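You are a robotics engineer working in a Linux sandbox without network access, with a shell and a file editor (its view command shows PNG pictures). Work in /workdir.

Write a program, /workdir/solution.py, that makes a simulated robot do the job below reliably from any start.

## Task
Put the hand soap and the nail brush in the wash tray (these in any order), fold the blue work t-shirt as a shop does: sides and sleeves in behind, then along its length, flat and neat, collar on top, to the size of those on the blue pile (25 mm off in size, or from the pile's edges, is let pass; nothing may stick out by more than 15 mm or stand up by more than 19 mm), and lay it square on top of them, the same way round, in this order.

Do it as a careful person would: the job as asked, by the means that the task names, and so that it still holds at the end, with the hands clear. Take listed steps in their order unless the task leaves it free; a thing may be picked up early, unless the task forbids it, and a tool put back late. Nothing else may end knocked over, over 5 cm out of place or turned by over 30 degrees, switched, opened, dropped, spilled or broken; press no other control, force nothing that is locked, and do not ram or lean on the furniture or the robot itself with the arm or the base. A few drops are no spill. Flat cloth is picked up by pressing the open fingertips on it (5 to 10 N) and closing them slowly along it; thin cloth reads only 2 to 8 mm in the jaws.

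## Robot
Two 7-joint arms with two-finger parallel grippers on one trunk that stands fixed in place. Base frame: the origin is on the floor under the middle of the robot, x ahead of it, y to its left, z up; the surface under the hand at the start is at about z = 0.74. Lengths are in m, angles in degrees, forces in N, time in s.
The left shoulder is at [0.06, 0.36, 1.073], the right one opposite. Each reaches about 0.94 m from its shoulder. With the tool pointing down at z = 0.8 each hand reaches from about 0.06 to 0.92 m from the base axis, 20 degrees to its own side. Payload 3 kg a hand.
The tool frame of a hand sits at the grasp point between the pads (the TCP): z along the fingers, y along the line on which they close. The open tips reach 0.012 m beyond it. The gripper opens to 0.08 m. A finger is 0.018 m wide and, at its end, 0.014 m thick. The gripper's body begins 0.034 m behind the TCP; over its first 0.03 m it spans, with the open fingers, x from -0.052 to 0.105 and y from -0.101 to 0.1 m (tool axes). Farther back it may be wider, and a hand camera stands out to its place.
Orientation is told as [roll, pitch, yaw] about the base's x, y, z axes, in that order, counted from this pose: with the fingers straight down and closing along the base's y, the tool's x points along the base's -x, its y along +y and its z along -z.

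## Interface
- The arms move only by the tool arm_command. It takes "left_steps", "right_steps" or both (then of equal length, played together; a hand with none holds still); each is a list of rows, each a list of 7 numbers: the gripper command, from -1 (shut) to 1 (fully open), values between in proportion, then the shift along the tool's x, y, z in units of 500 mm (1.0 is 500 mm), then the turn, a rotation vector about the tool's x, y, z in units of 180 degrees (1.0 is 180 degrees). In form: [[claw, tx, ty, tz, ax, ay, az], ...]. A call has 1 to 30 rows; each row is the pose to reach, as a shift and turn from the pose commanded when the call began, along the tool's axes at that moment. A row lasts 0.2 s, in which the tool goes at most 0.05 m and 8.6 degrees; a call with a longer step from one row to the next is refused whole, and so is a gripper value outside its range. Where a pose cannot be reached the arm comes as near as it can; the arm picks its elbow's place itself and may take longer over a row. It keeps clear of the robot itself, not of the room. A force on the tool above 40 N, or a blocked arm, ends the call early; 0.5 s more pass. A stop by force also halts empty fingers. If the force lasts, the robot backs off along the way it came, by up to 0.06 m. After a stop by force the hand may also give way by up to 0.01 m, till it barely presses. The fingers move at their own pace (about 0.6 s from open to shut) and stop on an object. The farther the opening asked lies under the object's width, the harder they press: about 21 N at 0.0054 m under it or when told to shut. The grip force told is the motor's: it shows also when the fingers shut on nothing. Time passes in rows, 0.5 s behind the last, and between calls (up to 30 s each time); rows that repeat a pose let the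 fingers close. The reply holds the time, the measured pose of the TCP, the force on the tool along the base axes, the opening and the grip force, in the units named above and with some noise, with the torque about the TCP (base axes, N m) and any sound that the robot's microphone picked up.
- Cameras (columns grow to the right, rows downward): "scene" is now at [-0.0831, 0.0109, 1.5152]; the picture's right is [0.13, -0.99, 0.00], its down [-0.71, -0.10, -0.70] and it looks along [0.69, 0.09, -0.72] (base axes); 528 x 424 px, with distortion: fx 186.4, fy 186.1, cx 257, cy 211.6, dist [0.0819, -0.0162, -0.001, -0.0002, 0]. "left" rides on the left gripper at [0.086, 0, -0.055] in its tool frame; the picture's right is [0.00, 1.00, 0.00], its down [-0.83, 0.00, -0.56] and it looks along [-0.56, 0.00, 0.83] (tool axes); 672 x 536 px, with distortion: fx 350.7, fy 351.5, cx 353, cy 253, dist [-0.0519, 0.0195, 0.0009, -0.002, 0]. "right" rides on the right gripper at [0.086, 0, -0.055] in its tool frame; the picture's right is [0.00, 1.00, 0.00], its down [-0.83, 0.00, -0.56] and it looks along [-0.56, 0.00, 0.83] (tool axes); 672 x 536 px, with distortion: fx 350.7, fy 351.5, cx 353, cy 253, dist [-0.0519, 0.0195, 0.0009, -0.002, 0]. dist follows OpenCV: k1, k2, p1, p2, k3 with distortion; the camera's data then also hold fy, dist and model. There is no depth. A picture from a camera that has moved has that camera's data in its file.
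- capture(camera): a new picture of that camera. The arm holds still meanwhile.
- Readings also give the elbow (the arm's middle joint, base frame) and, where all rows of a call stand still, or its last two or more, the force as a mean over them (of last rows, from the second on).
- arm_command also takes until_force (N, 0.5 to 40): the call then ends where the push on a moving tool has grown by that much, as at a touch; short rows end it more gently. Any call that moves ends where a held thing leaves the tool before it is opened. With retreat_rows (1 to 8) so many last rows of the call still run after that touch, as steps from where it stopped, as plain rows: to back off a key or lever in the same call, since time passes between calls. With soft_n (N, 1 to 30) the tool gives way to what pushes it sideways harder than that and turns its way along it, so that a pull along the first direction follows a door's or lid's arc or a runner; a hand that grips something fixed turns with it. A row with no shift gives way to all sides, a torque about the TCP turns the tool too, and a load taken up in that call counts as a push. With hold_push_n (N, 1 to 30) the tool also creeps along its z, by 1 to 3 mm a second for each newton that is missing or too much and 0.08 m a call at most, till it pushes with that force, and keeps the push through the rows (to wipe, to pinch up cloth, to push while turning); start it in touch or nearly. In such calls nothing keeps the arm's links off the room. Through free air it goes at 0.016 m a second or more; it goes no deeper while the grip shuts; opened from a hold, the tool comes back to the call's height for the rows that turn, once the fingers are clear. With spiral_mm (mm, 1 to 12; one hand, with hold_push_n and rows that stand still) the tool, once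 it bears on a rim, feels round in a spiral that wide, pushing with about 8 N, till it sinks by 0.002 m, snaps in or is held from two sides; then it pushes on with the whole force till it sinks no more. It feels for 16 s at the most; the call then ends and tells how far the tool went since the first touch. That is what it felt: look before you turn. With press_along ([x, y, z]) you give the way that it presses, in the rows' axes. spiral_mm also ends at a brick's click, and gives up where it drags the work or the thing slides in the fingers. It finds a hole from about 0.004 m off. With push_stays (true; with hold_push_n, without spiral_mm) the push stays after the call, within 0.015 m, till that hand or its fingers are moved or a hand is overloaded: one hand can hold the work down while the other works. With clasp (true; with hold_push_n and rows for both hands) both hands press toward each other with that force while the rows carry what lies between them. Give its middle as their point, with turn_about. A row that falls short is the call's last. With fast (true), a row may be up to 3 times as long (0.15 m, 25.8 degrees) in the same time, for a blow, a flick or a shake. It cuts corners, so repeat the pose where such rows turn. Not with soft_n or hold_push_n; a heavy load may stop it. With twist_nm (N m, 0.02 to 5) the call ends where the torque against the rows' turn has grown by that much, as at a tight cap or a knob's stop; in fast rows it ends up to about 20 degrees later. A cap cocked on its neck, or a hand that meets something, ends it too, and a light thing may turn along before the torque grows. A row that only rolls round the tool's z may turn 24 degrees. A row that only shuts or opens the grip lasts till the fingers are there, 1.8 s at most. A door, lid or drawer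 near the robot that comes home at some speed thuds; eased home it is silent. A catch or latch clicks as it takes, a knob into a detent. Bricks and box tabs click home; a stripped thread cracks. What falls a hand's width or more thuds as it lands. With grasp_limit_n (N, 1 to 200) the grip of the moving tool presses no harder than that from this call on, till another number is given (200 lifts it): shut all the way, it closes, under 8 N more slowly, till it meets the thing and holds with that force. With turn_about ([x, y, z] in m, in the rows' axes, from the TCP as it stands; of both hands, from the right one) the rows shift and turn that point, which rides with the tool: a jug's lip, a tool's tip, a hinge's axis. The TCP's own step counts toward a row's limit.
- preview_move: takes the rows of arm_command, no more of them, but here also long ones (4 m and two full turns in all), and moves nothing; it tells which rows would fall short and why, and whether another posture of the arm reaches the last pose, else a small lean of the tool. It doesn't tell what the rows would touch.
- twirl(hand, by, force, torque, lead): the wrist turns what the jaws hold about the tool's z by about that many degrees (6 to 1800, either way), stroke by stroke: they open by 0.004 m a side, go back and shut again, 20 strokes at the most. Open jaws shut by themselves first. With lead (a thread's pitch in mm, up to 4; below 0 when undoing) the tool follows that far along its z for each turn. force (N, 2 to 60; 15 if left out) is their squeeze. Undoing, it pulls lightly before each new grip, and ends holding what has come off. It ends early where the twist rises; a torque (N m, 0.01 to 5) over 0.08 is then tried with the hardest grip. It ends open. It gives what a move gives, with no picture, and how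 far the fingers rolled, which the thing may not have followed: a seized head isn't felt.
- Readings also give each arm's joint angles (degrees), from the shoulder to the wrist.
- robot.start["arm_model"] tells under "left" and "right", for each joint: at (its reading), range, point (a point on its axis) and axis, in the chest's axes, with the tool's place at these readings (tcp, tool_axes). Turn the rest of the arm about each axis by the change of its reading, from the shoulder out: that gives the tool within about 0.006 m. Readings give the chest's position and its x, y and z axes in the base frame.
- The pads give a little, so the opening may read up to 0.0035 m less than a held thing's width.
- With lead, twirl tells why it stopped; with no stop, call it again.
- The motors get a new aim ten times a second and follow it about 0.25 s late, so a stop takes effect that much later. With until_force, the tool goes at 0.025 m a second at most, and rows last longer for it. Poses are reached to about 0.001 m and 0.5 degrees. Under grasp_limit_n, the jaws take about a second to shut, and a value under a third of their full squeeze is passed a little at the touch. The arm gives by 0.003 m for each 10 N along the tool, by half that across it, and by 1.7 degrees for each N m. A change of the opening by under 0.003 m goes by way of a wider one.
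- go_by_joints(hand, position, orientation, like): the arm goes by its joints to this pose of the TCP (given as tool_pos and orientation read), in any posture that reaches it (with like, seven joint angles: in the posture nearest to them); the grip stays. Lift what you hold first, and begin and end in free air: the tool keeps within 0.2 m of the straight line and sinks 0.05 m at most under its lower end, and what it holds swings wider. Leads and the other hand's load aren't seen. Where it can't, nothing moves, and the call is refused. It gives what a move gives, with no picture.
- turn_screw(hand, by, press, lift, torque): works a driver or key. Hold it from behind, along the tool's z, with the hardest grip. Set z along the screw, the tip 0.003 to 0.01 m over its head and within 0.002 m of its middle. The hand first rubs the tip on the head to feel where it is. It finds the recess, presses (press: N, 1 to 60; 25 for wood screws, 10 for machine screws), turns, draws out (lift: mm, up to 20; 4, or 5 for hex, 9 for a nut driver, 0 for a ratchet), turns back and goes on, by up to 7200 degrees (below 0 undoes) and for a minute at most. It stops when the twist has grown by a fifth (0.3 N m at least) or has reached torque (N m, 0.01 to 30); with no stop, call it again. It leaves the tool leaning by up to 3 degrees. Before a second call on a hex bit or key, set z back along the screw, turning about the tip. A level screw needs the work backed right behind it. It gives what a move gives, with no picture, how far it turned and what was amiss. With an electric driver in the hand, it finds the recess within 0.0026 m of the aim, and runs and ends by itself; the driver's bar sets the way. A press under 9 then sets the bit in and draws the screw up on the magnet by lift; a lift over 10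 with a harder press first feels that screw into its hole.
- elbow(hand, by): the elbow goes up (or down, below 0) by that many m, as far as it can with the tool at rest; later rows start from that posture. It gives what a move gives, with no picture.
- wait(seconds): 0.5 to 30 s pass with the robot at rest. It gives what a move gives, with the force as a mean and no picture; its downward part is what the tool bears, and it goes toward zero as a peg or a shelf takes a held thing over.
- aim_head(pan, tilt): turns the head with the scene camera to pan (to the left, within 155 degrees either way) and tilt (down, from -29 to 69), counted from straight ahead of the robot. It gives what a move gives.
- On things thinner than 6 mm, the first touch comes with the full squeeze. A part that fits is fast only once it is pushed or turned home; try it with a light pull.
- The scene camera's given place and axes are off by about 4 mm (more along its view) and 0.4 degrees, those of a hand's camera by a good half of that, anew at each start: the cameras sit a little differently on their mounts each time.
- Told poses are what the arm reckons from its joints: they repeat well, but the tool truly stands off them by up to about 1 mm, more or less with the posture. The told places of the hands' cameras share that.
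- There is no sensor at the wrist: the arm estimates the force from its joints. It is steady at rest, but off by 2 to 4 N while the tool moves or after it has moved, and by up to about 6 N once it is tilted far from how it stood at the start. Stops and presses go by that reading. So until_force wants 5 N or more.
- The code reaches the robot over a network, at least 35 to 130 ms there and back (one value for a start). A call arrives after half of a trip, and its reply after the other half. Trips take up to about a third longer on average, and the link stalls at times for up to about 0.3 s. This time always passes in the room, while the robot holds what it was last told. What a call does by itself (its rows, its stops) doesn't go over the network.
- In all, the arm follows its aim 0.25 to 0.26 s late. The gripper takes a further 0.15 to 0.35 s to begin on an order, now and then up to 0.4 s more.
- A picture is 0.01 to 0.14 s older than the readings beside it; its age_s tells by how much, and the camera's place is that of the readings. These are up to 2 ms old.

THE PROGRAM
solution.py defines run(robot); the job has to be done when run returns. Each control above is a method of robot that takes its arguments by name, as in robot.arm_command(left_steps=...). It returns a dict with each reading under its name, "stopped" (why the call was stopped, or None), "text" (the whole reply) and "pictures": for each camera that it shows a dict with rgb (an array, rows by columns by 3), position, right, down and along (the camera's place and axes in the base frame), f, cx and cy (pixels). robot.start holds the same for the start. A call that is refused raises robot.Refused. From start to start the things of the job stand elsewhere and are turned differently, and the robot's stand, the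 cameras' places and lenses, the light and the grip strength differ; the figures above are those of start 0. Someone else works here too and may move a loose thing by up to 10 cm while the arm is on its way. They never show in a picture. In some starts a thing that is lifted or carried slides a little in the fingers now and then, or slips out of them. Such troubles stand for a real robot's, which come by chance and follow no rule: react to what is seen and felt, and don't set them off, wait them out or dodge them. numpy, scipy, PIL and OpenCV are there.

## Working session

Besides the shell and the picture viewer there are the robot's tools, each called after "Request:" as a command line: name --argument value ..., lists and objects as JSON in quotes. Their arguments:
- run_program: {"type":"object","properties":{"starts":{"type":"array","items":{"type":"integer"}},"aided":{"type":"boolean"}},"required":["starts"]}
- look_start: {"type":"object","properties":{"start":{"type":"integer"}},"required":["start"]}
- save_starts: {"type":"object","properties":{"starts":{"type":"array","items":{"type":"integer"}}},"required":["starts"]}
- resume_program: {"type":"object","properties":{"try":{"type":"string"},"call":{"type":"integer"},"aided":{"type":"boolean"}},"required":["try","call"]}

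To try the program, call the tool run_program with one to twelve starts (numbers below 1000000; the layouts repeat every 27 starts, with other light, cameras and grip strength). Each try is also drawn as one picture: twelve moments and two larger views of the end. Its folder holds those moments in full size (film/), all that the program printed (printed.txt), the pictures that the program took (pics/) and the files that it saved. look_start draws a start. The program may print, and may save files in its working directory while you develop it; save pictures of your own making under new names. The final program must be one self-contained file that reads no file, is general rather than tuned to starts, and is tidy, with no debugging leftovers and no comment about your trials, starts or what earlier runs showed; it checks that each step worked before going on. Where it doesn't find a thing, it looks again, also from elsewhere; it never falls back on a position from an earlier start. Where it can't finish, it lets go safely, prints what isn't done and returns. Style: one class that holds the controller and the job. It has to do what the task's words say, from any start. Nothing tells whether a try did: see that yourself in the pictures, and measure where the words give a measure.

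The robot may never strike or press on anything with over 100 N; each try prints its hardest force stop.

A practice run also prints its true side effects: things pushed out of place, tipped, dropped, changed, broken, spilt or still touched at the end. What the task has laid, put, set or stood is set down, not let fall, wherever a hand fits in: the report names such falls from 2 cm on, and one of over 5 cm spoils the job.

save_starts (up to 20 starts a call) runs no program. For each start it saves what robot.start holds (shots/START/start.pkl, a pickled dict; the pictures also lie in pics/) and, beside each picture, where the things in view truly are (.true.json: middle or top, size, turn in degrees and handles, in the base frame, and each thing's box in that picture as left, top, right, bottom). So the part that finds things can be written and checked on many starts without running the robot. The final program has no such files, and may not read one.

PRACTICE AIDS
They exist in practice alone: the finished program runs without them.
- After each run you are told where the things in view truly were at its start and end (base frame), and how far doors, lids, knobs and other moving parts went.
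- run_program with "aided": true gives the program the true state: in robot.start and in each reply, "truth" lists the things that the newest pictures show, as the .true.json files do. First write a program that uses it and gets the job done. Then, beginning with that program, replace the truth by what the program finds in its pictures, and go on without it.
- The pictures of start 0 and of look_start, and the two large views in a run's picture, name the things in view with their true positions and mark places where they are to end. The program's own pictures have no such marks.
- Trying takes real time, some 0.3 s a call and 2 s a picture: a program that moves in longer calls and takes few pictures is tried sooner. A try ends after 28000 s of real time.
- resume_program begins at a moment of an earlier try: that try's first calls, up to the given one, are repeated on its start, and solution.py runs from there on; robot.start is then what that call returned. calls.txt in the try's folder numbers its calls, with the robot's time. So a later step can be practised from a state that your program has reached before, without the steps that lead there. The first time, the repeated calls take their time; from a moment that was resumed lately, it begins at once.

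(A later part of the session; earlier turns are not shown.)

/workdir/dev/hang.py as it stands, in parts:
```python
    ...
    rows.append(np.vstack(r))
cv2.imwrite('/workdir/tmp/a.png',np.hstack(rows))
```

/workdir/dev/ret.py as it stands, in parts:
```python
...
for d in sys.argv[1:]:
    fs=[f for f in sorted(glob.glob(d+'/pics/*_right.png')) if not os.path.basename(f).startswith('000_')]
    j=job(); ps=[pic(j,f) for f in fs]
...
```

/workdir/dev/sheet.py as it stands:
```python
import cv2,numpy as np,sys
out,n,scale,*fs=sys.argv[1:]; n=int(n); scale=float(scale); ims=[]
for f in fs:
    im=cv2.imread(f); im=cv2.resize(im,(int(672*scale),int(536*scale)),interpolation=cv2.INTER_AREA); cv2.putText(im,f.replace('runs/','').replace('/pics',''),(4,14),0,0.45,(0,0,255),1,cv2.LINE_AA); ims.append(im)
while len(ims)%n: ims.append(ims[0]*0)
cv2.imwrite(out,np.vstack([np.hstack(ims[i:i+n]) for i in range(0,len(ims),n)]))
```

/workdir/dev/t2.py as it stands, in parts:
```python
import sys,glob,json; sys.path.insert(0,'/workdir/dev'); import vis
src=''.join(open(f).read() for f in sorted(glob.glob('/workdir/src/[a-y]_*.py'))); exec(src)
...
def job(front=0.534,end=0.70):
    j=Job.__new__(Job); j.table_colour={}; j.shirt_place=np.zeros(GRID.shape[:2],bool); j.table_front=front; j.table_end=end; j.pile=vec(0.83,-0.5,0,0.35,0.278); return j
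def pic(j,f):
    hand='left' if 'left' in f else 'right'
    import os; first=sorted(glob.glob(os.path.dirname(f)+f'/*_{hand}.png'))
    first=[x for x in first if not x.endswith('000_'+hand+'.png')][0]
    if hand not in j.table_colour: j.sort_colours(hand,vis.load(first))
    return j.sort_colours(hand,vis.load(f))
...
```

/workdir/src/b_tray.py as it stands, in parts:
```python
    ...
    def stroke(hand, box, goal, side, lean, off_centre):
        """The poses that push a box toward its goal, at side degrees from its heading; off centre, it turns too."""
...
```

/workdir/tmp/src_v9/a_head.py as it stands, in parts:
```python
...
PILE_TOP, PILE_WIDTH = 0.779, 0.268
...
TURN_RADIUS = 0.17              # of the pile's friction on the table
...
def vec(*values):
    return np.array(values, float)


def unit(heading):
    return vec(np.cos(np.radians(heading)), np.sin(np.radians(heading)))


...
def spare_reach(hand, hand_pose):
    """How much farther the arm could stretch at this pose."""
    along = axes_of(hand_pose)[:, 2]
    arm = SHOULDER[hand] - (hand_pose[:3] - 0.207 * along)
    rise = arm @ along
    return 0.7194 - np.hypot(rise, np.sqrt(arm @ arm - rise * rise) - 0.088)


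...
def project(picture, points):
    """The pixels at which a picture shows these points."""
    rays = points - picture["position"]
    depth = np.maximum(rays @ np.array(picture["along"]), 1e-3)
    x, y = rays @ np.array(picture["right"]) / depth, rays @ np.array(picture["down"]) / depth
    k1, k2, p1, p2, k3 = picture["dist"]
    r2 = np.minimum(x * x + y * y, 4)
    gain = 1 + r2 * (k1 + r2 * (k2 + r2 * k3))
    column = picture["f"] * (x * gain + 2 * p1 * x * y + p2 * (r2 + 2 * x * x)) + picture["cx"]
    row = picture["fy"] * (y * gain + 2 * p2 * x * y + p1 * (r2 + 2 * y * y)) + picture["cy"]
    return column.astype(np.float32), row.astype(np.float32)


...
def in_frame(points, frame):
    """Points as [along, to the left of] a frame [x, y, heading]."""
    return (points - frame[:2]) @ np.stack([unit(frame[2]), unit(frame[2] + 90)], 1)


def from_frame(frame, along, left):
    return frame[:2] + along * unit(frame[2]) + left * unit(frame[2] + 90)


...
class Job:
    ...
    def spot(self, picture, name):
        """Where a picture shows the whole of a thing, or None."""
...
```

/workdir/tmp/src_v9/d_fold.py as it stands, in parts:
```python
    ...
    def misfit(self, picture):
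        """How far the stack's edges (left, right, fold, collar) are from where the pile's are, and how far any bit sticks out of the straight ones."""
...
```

View /workdir/runs/049_start2070/film.png

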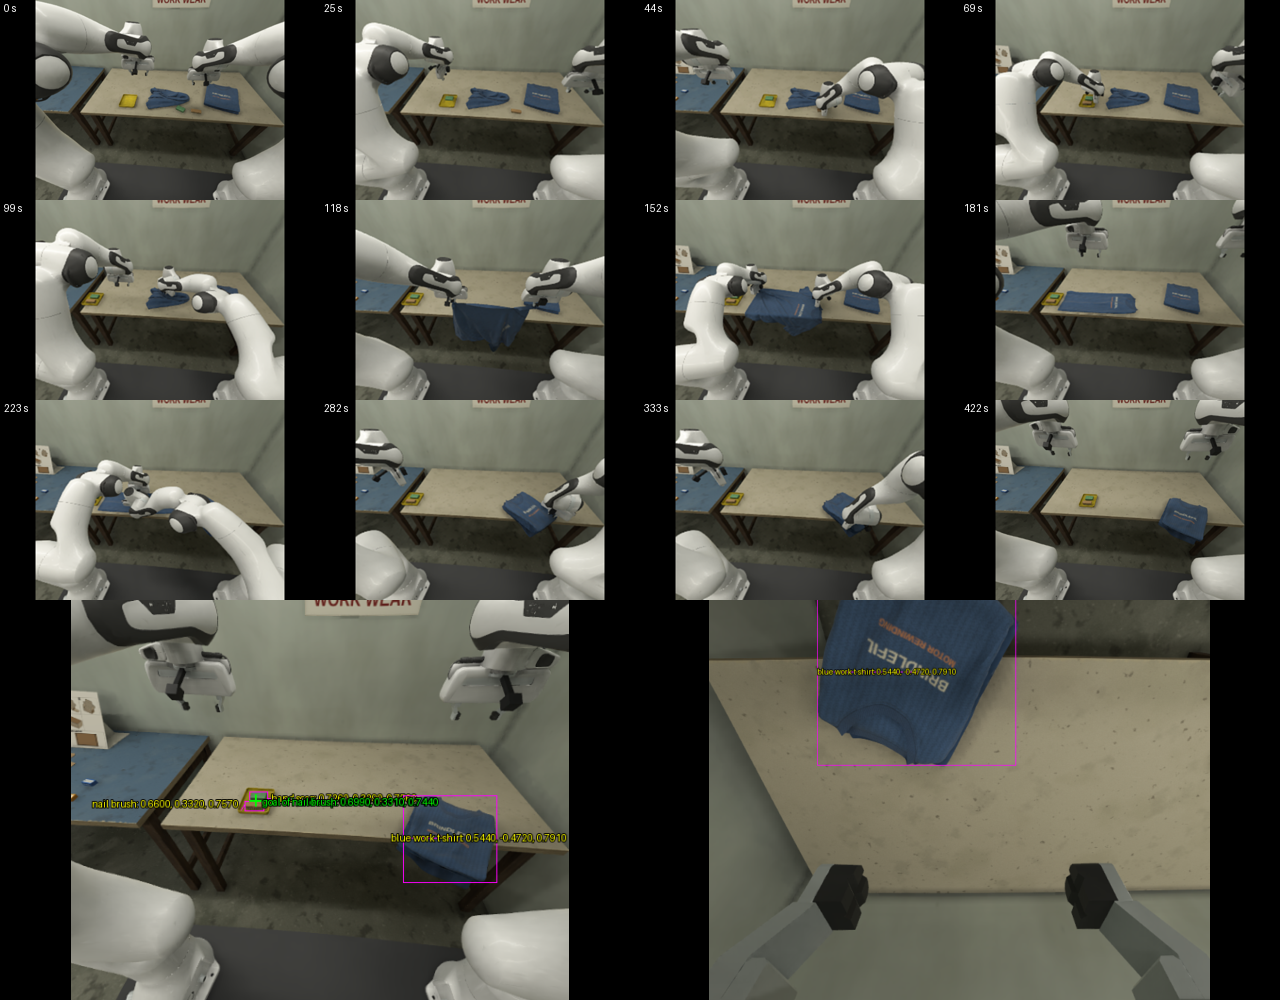

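```bash
cd /workdir && cat > dev/so.py <<'E'
import sys,os; sys.path.insert(0,'/workdir/dev')
from t2 import *
ims=[]
for d in sys.argv[1:]:
    fs=[f for f in sorted(glob.glob(d+'/pics/*_right.png')) if not os.path.basename(f).startswith('000_')]
    j=job(); ps=[pic(j,f) for f in fs]
    high=[p['position'][2]>1.28 for p in ps]
    last=[i for i,p in enumerate(ps) if 1.15<p['position'][2]<1.22 and abs(p['right'][0])>0.3]
    j.pile=j.spot(ps[max(i for i in range(last[0]) if high[i])],'pile')
    p=ps[last[-2]]; o,b=j.misfit(p); print(d[5:],(o*1000).round(),(b*1000).round())
    a,l=np.meshgrid(np.arange(0.22,-0.22,-0.001),np.arange(0.19,-0.19,-0.001),indexing='ij')
    pts=j.pile[:2]+a[...,None]*unit(j.pile[2])+l[...,None]*unit(j.pile[2]+90)
    im=cv2.remap(p['rgb'],*project(p,np.dstack([pts,np.full(a.shape,PILE_TOP+0.012)])),cv2.INTER_LINEAR)[:,:,::-1].copy()
    im=np.clip(im*1.5,0,255).astype(np.uint8)
    cv2.rectangle(im,(190-134,220-177),(190+134,220+166),(0,255,255),1); cv2.putText(im,d[5:],(2,12),0,0.45,(0,0,255),1); ims.append(im)
while len(ims)%4: ims.append(ims[0]*0)
cv2.imwrite('/workdir/tmp/a.png',np.vstack([np.hstack(ims[i:i+4]) for i in range(0,len(ims),4)]))
E
python dev/so.py runs/049_start{2076,2058,2066,2055,2064} runs/045_start{2040,2047,2051}
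```

```text
049_start2076 [ 4. 16. 10. -2.] [ 8. 19.  5.]
049_start2058 [ 6.  4.  9. -7.] [15.  3.  3.]
049_start2066 [-5. -1.  7. -3.] [13.  3.  2.]
049_start2055 [17.  3. 15. -6.] [4. 5. 3.]
049_start2064 [ 8. 10.  4.  5.] [11.  7.  2.]
045_start2040 [ 6.  5. 12.  0.] [15.  5.  2.]
045_start2047 [ 3. -0.  6. 11.] [14.  5.  4.]
045_start2051 [13.  6.  8. -1.] [12.  4.  2.]
```

View /workdir/tmp/a.png

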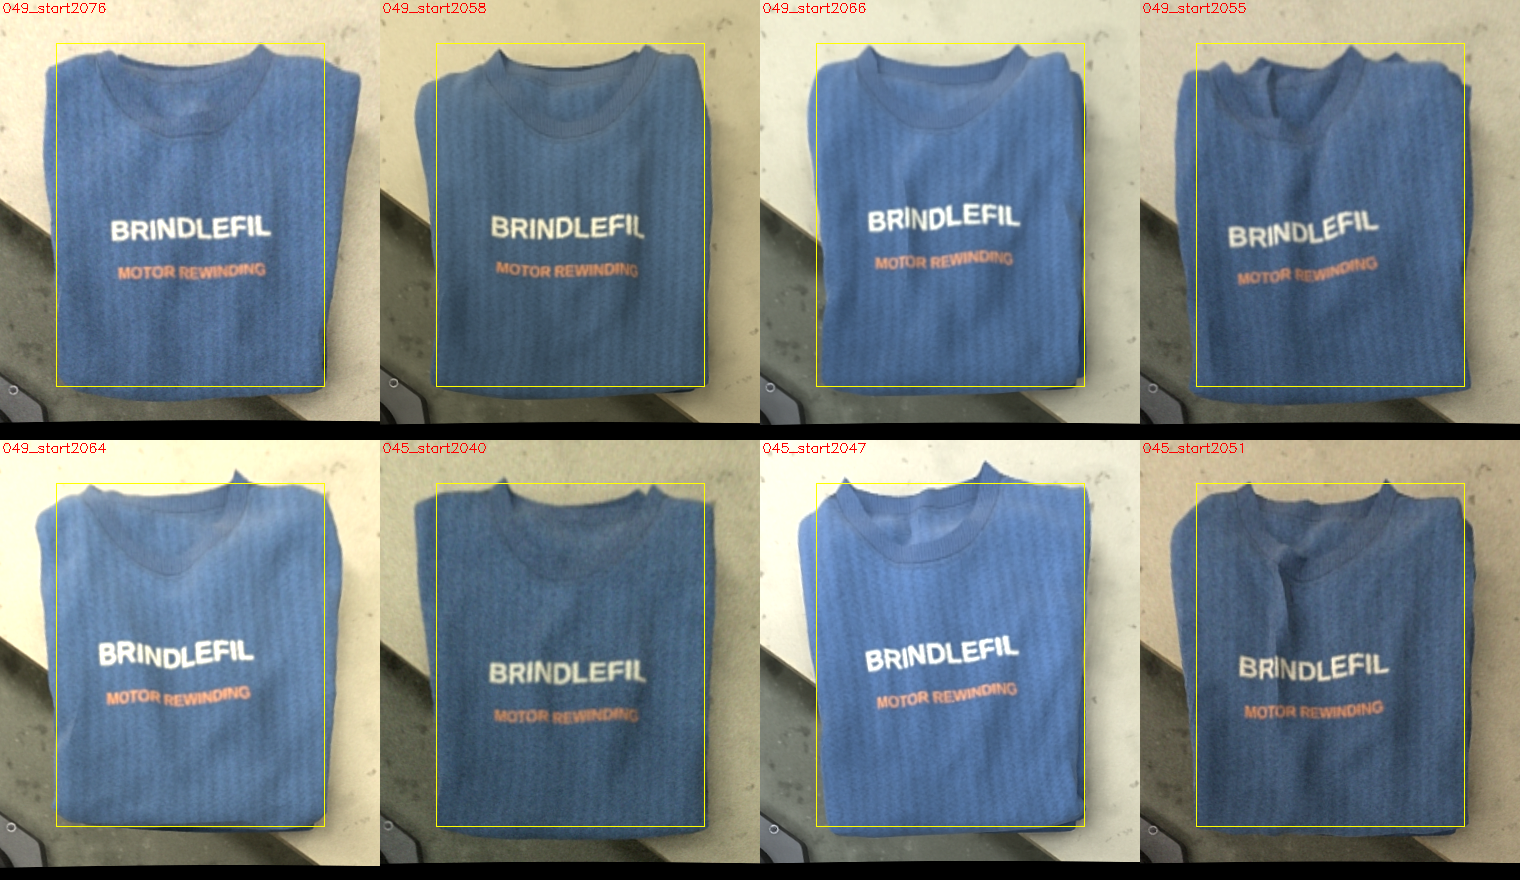

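```bash
cd /workdir && cat > dev/pl.py <<'E'
import sys,os; sys.path.insert(0,'/workdir/dev')
from t2 import *
np.set_printoptions(suppress=True,precision=3,linewidth=200)
for d in sys.argv[1:]:
    fs=[f for f in sorted(glob.glob(d+'/pics/*_right.png')) if not os.path.basename(f).startswith('000_')]
    j=job(); ps=[pic(j,f) for f in fs]
    high=[p['position'][2]>1.28 for p in ps]
    home=j.spot(ps[0],'pile')
    last=[i for i,p in enumerate(ps) if 1.15<p['position'][2]<1.22 and abs(p['right'][0])>0.3]
    box=j.spot(ps[max(i for i in range(last[0]) if high[i])],'pile')
    ahead,left=-in_frame(box[:2],home)
    drift = max(ahead, 0) * max(np.radians(box[2] - home[2]) + 4.2 * left, 0) / 3
    goal = vec(*from_frame(home, 0, -drift), *home[2:]); side=-90
    room = box[3]/2-0.055; length = max((goal[:2] - box[:2]) @ unit(goal[2] + side), 0.005)
    wanted = np.clip(-np.radians(goal[2] - box[2]) / length * TURN_RADIUS ** 2, -room, room)
    path=j.stroke('right',box,goal,side,10,wanted)
    print(d[5:],'box',box[:3],'ahead,left,drift',vec(ahead,left,drift),'len',round(length,3),'off',round(wanted,3),'from',path[1][[0,1,3]],'to',path[-1][[0,1,3]],'reach',round(min(spare_reach('right',p) for p in path),3))
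    est=from_frame(path[-1][[0,1,3]],*in_frame(box[:2],path[1][[0,1,3]]))
    nxt=ps[last[-1]+1:]; b=j.spot(nxt[0],'pile with the shirt') if nxt else None
    print('      planned end',est,round(box[2]+path[-1][3]-path[1][3]),'seen',None if b is None else b[:3], 'cam',nxt[0]['position'] if nxt else None, fs[last[-1]+1][-13:] if nxt else '')
E
python dev/pl.py runs/049_start{2070,2064,2059,2058,2053,2055} runs/045_start{2043,2045,2040,2048,2025,2032}; python dev/sheet.py tmp/a.png 3 0.7 $(ls runs/049_start2070/pics/*right.png | tail -6 | head -4) $(ls runs/049_start2070/film/*.png | tail -2)
```

```text
049_start2070 box [ 0.606 -0.363 38.897] ahead,left,drift [ 0.246 -0.102  0.047] len 0.149 off 0.12 from [  0.605  -0.17  -51.103] to [  0.787  -0.386 -86.632] reach 0.073
      planned end [ 0.675 -0.543] 3 seen None cam [ 0.388 -0.545  1.302] 211_right.png
049_start2064 box [ 0.619 -0.345 35.866] ahead,left,drift [ 0.251 -0.116  0.033] len 0.149 off 0.118 from [  0.627  -0.156 -54.134] to [  0.79   -0.362 -88.841] reach 0.067
      planned end [ 0.675 -0.513] 1 seen [ 0.656 -0.513 -6.266] cam [ 0.39  -0.515  1.305] 192_right.png
049_start2059 box [ 0.618 -0.345 36.44 ] ahead,left,drift [ 0.203 -0.056  0.035] len 0.091 off 0.118 from [  0.625  -0.155 -53.56 ] to [  0.74   -0.268 -74.87 ] reach 0.113
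      planned end [ 0.666 -0.443] 15 seen [ 0.648 -0.447  8.776] cam [ 0.38  -0.443  1.303] 187_right.png
049_start2058 box [ 0.615 -0.346 36.184] ahead,left,drift [ 0.226 -0.101  0.021] len 0.122 off 0.119 from [  0.623  -0.155 -53.816] to [  0.765  -0.308 -82.61 ] reach 0.092
      planned end [ 0.666 -0.472] 7 seen [ 0.642 -0.468  1.414] cam [ 0.381 -0.475  1.302] 208_right.png
049_start2053 box [ 0.638 -0.334 35.514] ahead,left,drift [ 0.171 -0.076  0.018] len 0.094 off 0.118 from [  0.647  -0.144 -54.486] to [  0.761  -0.256 -76.553] reach 0.09
      planned end [ 0.681 -0.429] 13 seen [ 0.669 -0.436  8.774] cam [ 0.394 -0.43   1.303] 187_right.png
049_start2055 box [ 0.617 -0.342 35.715] ahead,left,drift [ 0.222 -0.146  0.017] len 0.163 off 0.118 from [  0.625  -0.152 -54.285] to [  0.794  -0.377 -92.399] reach 0.062
      planned end [ 0.67  -0.521] -2 seen None cam None 
045_start2043 box [ 0.621 -0.349 35.288] ahead,left,drift [ 0.233 -0.117  0.035] len 0.152 off 0.12 from [  0.632  -0.157 -54.712] to [  0.799  -0.38  -90.734] reach 0.058
      planned end [ 0.677 -0.528] -1 seen [  0.64   -0.512 -10.564] cam [ 0.391 -0.53   1.302] 233_right.png
045_start2045 box [ 0.618 -0.345 36.476] ahead,left,drift [ 0.271 -0.116  0.037] len 0.154 off 0.119 from [  0.625  -0.154 -53.524] to [  0.794  -0.369 -89.692] reach 0.063
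      planned end [ 0.676 -0.519] 0 seen [ 0.641 -0.503 -9.208] cam [ 0.391 -0.523  1.302] 221_right.png
045_start2040 box [ 0.624 -0.343 37.175] ahead,left,drift [ 0.191 -0.15   0.016] len 0.167 off 0.12 from [  0.628  -0.15  -52.825] to [  0.808  -0.383 -92.397] reach 0.048
      planned end [ 0.682 -0.528] -2 seen [  0.647  -0.508 -10.59 ] cam [ 0.396 -0.527  1.303] 211_right.png
045_start2048 box [ 0.612 -0.358 38.903] ahead,left,drift [ 0.221 -0.15   0.018] len 0.168 off 0.12 from [  0.611  -0.166 -51.097] to [  0.798  -0.394 -91.142] reach 0.059
      planned end [ 0.675 -0.542] -1 seen [  0.64   -0.53  -11.724] cam [ 0.389 -0.543  1.302] 207_right.png
045_start2025 box [ 0.624 -0.341 37.183] ahead,left,drift [ 0.188 -0.176  0.003] len 0.179 off 0.118 from [  0.628  -0.151 -52.817] to [  0.808  -0.39  -94.551] reach 0.047
      planned end [ 0.678 -0.528] -5 seen [  0.646  -0.519 -13.629] cam [ 0.392 -0.529  1.304] 213_right.png
045_start2032 box [ 0.614 -0.342 36.069] ahead,left,drift [ 0.204 -0.054  0.035] len 0.089 off 0.118 from [  0.621  -0.151 -53.931] to [  0.735  -0.261 -74.881] reach 0.118
      planned end [ 0.66  -0.437] 15 seen [ 0.631 -0.424 10.293] cam [ 0.371 -0.437  1.302] 210_right.png
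```

View /workdir/tmp/a.png

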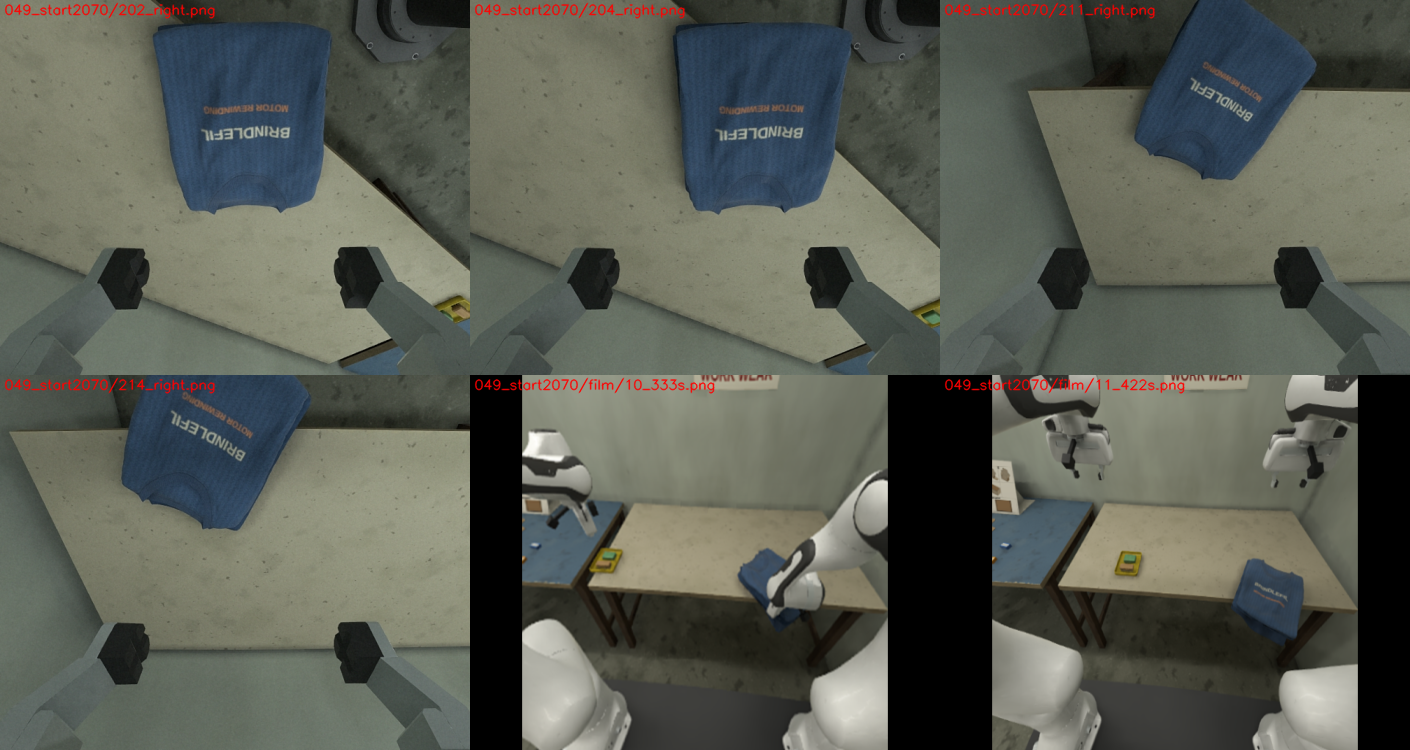

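```bash
cd /workdir && cat > dev/fitc.py <<'E'
import numpy as np
U=lambda h:np.array([np.cos(np.radians(h)),np.sin(np.radians(h))])
data=[((.619,-.345,35.9),(.627,-.156,-54.1),(.79,-.362,-88.8),(.656,-.513,-6.3)),
((.618,-.345,36.4),(.625,-.155,-53.6),(.74,-.268,-74.9),(.648,-.447,8.8)),
((.615,-.346,36.2),(.623,-.155,-53.8),(.765,-.308,-82.6),(.642,-.468,1.4)),
((.638,-.334,35.5),(.647,-.144,-54.5),(.761,-.256,-76.6),(.669,-.436,8.8)),
((.621,-.349,35.3),(.632,-.157,-54.7),(.799,-.38,-90.7),(.64,-.512,-10.6)),
((.612,-.358,38.9),(.611,-.166,-51.1),(.798,-.394,-91.1),(.64,-.53,-11.7)),
((.624,-.341,37.2),(.628,-.151,-52.8),(.808,-.39,-94.6),(.646,-.519,-13.6)),
((.606,-.363,38.9),(.605,-.17,-51.1),(.787,-.386,-86.6),(.544,-.472,-30))]
def sim(box,a,b,c,share=1):
    turn=b[2]-a[2]; L=-np.radians(turn)*0.17**2/0.119; p=np.array(box[:2]); h=box[2]; off=0.119*share
    def finger(t,s):
        hh=box[2]+t*turn; cen=np.array(box[:2])+t*L*U(box[2]-90+t*turn/2); return cen+(off+s*0.047)*U(hh)+0.136*U(hh+90),hh
    for t in np.arange(0,1,0.005):
        for s in (-1,1):
            f0,h0=finger(t,s); f1,h1=finger(t+0.005,s)
            if (f1-p)@U(h+90)<0.136:
                r=f0-p; v=f1-f0; depth=0.136-(f1-p)@U(h+90); v=v*min(1,depth/max(-v@U(h+90),1e-9))
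                w=(r[0]*v[1]-r[1]*v[0])/(c*c+r@r); p=p+v-w*np.array([-r[1],r[0]]); h+=np.degrees(w)
    return np.round([*p,h],3),round(box[2]+turn,1)
for c in (0.05,0.07,0.09,0.11,0.13,0.17):
    print('c',c,[round(sim(*d[:3],c)[0][2]-d[3][2]) for d in data],'| fingers nearer the middle: over-turn',[round(sim(*d[:3],c,s)[0][2]-sim(*d[:3],c,s)[1]) for s in (0.62,0.5) for d in data[5:6]], sim(*data[7][:3],c)[0])
E
python dev/fitc.py | sed 's/np.float64//g'
```

```text
c 0.05 [-20, -9, -16, -11, -19, -23, -26, 5] | fingers nearer the middle: over-turn [-13, -2] [  0.6    -0.455 -25.238]
c 0.07 [-14, -5, -11, -7, -12, -15, -18, 11] | fingers nearer the middle: over-turn [-5, 0] [  0.612  -0.469 -18.527]
c 0.09 [-7, -1, -5, -3, -5, -7, -9, 19] | fingers nearer the middle: over-turn [0, 0] [  0.627  -0.483 -11.195]
c 0.11 [0, 2, 0, 1, 2, 2, 0, 26] | fingers nearer the middle: over-turn [0, 0] [ 0.643 -0.494 -4.032]
c 0.13 [7, 6, 5, 4, 9, 9, 8, 32] | fingers nearer the middle: over-turn [0, 0] [ 0.658 -0.502  2.458]
c 0.17 [8, 6, 6, 5, 10, 11, 9, 34] | fingers nearer the middle: over-turn [1, 3] [ 0.663 -0.504  3.691]
```

```bash
cd /workdir; cat src/b_tray.py
```

```text
    # ---- the soap and the nail brush ----

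    def aside(self, hand):
        """The way that takes the other hand out of this one's way."""
        other = HANDS[hand == "left"]
        return {other: [pose((0.5, SHOULDER[other][1] * 1.45), 1.08, self.aim[other][3])]}

    def lies_in_tray(self, item):
        corners = np.array([from_frame(item, a * item[3] / 2, b * item[4] / 2) for a in (-1, 1) for b in (-1, 1)])
        return (np.abs(in_frame(corners, self.tray)) < self.tray[3:] / 2 - 0.001).all()

    def pick(self, hand, name, item, off_centre):
        """Look at the item from close by and grip it across its width. Tells whether it is held."""
        for _ in range(3):
            yaw = nearest_turn(item[2], -90 if hand == "left" else 90, 180)
            self.travel({hand: [pose(item, TABLE + 0.13, yaw)], **self.aside(hand)}, gaps={hand: WIDE})
            before, item = item, self.spot(self.look(hand), name)
            if item is None:
                return False
            if np.linalg.norm(item[:2] - before[:2]) < 0.03:
                break
        width = THINGS[name][2]
        gap = min(width + abs(item[4] - width) + 0.018, WIDE)
        grasp = pose(from_frame(item, off_centre, 0), TABLE + 0.018, nearest_turn(item[2], yaw, 180))
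        if spare_reach(hand, grasp) < 0:
            return False
        self.travel({hand: [shifted(grasp, z=0.06), shifted(grasp, z=0.03)]}, gaps={hand: gap})
        self.move({hand: [grasp]}, until_force=8)
        if self.aim[hand][2] > grasp[2] + 0.007:
            return False
        self.grip({hand: 0}, rows=6)
        if not max(item[4] - 0.012, 0.015) < self.opening(hand) < width + 0.009:
            self.grip({hand: gap})
            return False
        return True

    def carry(self, hand, way, floor):
        """Carry the held item just over the things on the table and set it down. Tells whether it got there."""
        width, start = self.opening(hand), self.aim[hand]
        lifted = start[2] + 0.04
        path = [shifted(start, z=0.04)] + [pose(xy, lifted, yaw) for xy, yaw in way]
        down = shifted(path[-1], z=floor - TABLE - 0.04)
        if not self.move({hand: path + [shifted(down, z=0.02)]}, speed=0.18) or self.opening(hand) < width - 0.01:
            if self.opening(hand) < 0.01:
                return False
            down = pose(self.aim[hand], start[2], self.aim[hand][3])
        self.move({hand: [shifted(down, z=-0.006)]}, until_force=6)
        if self.aim[hand][2] > down[2] + 0.01 and floor > TABLE and self.opening(hand) > 0.01:
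            self.move({hand: [pose(self.aim[hand], lifted, self.aim[hand][3]), pose(*way[-2][:1], lifted, way[-2][1])]}, speed=0.15)
            self.move({hand: [pose(self.aim[hand], start[2] - 0.006, self.aim[hand][3])]}, until_force=6)
        self.grip({hand: min(width + 0.014, WIDE)}, rows=4)
        return True

    def handover_place(self, picture):
        """The freest place near the table's front that both hands reach."""
        taken = ~self.seen(picture, "clear", TABLE) | (GRID[..., 0] < self.table_front)
        for colour in ("blue", "green", "wood", "yellow"):
            taken |= grown(grown(self.seen(picture, colour, TABLE + 0.015), -0.004), 0.004)
        room = ndimage.distance_transform_edt(~taken)
        for hand in HANDS:
            room[np.linalg.norm(GRID - SHOULDER[hand][:2], axis=-1) > 0.76] = 0
        return GRID[np.unravel_index(room.argmax(), room.shape)]

    def stow(self, name, item, slot):
        """Put an item in the tray, slot from its middle; the right hand passes on what the left cannot reach."""
        for attempt in range(8):
            if self.lies_in_tray(item):
                return
            hand = "left" if spare_reach("left", pose(item, TABLE + 0.018)) > 0.012 else "right"
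            if hand == "right":
                place = self.handover_place(self.survey({"right": -0.15, "left": 0.45})[0])
                way, floor = [(place, 90)], TABLE
            else:
                lane, yaw = self.table_front + 0.055, self.tray[2] - 90
                way = [((lane, item[1]), yaw), ((lane, self.tray[1] - 0.15), yaw), (from_frame(self.tray, slot, 0), yaw)]
                floor = TABLE + 0.004
            arrived = self.pick(hand, name, item, (0, 0, 0.012, -0.012)[attempt % 4]) and self.carry(hand, way, floor)
            here = self.aim[hand]
            self.travel({hand: [shifted(here, z=0.08), pose(here, TABLE + 0.26, here[3])]})
            picture = self.look(hand)
            item = self.find(name, [picture])
            if hand == "left" and arrived:
                self.tray = self.tray_home = self.find("wash tray", [picture])
        if not self.lies_in_tray(item):
            raise RuntimeError(f"the {name} could not be put in the tray")

    def fill_tray(self, pictures):
        slots = {"hand soap": 0.029, "nail brush": -0.036}
        items = {name: self.find(name, pictures) for name in slots}
        for name in sorted(slots, key=lambda name: -items[name][1]):
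            self.stow(name, items[name], slots[name])

    # ---- sliding the tray and the pile ----

    @staticmethod
    def stroke(hand, box, goal, side, lean, off_centre):
        """The poses that push a box toward its goal, at side degrees from its heading; off centre, it turns too."""
        frame = vec(*box[:2], box[2] + side)
        depth, goal_depth = (box[3], goal[3]) if side == 0 else (box[4], goal[4])
        length = (goal[:2] - box[:2]) @ unit(goal[2] + side)
        turn = -np.degrees(off_centre * length / TURN_RADIUS ** 2)
        length /= np.cos(np.radians(goal[2] - box[2] - turn / 2))
        yaw = frame[2] if hand == "right" else nearest_turn(frame[2], -45, 180)
        path = []
        for part in (0, 0, 0.3, 0.7, 1):
            now = vec(*frame[:2] + part * length * unit(frame[2] + part * turn / 2), frame[2] + part * turn)
            behind = (goal_depth / 2 if path else depth / 2 + 0.02) + FINGER / 2 + lean * 0.0002
            path.append(pose(from_frame(now, -behind, off_centre), TABLE + 0.0155, yaw + part * turn, lean * unit(now[2])))
        return path

    def shove(self, hand, box, goal, side, lean=0, **options):
        """Push a box along the table with two open fingertips, low on its side. Tells about where it got to."""
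        room = max((box[4] if side == 0 else box[3]) / 2 - 0.055, 0)
        length = max((goal[:2] - box[:2]) @ unit(goal[2] + side), 0.005)
        wanted = np.clip(-np.radians(goal[2] - box[2]) / length * TURN_RADIUS ** 2, -room, room)
        strokes = [self.stroke(hand, box, goal, side, lean, off_centre)
                   for off_centre in sorted([wanted, *np.linspace(-room, room, 13)], key=lambda option: abs(option - wanted))]
        start, *path = max(strokes, key=lambda path: min(0.004, *(spare_reach(hand, place) for place in path)))
        self.travel({hand: [shifted(start, z=0.12), shifted(start, z=0.03)], **self.aside(hand)}, gaps={hand: WIDE})
        if self.move({hand: [start]}, until_force=8):
            self.move({hand: path}, speed=0.1, **options)
        end = self.aim[hand]
        clear = shifted(end, -0.015 * unit(box[2] + side), 0.004)
        self.travel({hand: [clear, shifted(clear, z=0.08)]})
        return from_frame(end[[0, 1, 3]], *in_frame(box[:2], path[0][[0, 1, 3]]))

    def slide_tray(self, y):
        """Push the tray along the table's front, till its middle is at y."""
        goal = vec(self.tray_home[0], y, *self.tray_home[2:])
        for _ in range(3):
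            if abs(y - self.tray[1]) < 0.012:
                return
            self.shove("left", self.tray, goal, 90 * np.sign(y - self.tray[1]))
            self.travel({"left": [pose((self.tray[0] - 0.06, y), TABLE + 0.26, -45)]})
            self.tray = self.find("wash tray", [self.look("left")])
        if abs(y - self.tray[1]) > 0.025:
            raise RuntimeError("the wash tray does not slide")

    def return_tray(self):
        self.slide_tray(self.tray_home[1])
        self.fill_tray([self.look("left")])

    def look_over(self, xy):
        self.raise_hands({"right": (np.clip(xy[0] - 0.2, 0.42, 0.58), xy[1])})
        return self.look("right")

    def view_pile(self, xy):
        self.pile = self.find(self.pile_name, [self.look_over(xy)])

    def drag_pile(self, xy):
        """Draw the pile toward xy by pressing on its top. Tells about where it got to."""
        way = xy - self.pile[:2]
        yaw = np.clip(nearest_turn(heading_of(-way), 45), -100, 190)        # the fingers trail
        press = tips_at("right", from_frame(self.pile, -0.02, 0), PILE_TOP - 0.007, yaw, lean=12)
        self.travel({"right": [shifted(press, z=0.09), shifted(press, z=0.015)], **self.aside("right")}, gaps={"right": WIDE})
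        idle = self.state["right_force"][2]
        if self.move({"right": [press]}, speed=0.02):
            missing = DRAG_PRESS - (self.state["right_force"][2] - idle)
            press = shifted(press, z=-np.clip(missing * PILE_GIVE, -0.002, 0.005))
            self.move({"right": [press, shifted(press, way * (1 + 0.003 / np.linalg.norm(way)))]}, speed=0.05)
        self.travel({"right": [shifted(self.aim["right"], z=0.07)]})
        return self.pile[:2] + self.aim["right"][:2] - press[:2]

    def fetch_pile(self):
        """Bring the pile to where both hands reach over it: draw it near, then push it in from the side, turning it."""
        self.view_pile(self.pile)
        self.pile_home = self.pile
        goal = vec(*WORK_PLACE, *self.pile[3:])
        for _ in range(5):
            turn = max(goal[2] - self.pile[2], 5)
            run_up = goal[:2] - np.radians(turn) * TURN_RADIUS ** 2 / 0.115 * unit(goal[2] + 90 - turn / 2)
            if np.linalg.norm(run_up - self.pile[:2]) < 0.03:
                break
            self.view_pile(self.drag_pile(run_up))
        for _ in range(3):
            self.view_pile(self.shove("right", self.pile, goal, 90))
            if min(spare_reach(hand, place) for key in self.way_onto_pile() for hand, place in key.items()) > 0.003:
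                return
            goal[:2] = self.pile[:2] + max(0.02, -in_frame(self.pile[:2], goal)[1]) * unit(goal[2] + 90)
        raise RuntimeError("the pile does not slide")

    def return_pile(self):
        """Ease the pile back to its place, with the fingers leaning clear of the shirt on it: sideways while it is near, then ahead."""
        home = self.pile_home
        for count in range(12):
            ahead, left = -in_frame(self.pile[:2], home)
            drift = max(ahead, 0) * max(np.radians(self.pile[2] - home[2]) + 4.2 * left, 0) / 3      # to the left, of a pile that is still turned
            slack = 0.012 if count < 2 else 0.022
            if not -max(slack, ahead / 10) < left - drift < max(0.028, ahead / 4):
                goal = vec(*from_frame(home, 0, -drift), *home[2:])
                self.view_pile(self.shove("right", self.pile, goal, 90 * np.sign(left - drift), lean=10, until_force=20))
            elif ahead > slack:
                self.view_pile(self.shove("right", self.pile, home, 0, lean=10, until_force=20))
            else:
                break
        if np.linalg.norm(self.pile[:2] - home[:2]) > 0.04 or abs(self.pile[2] - home[2]) > 25:
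            raise RuntimeError("the pile does not slide back")
```

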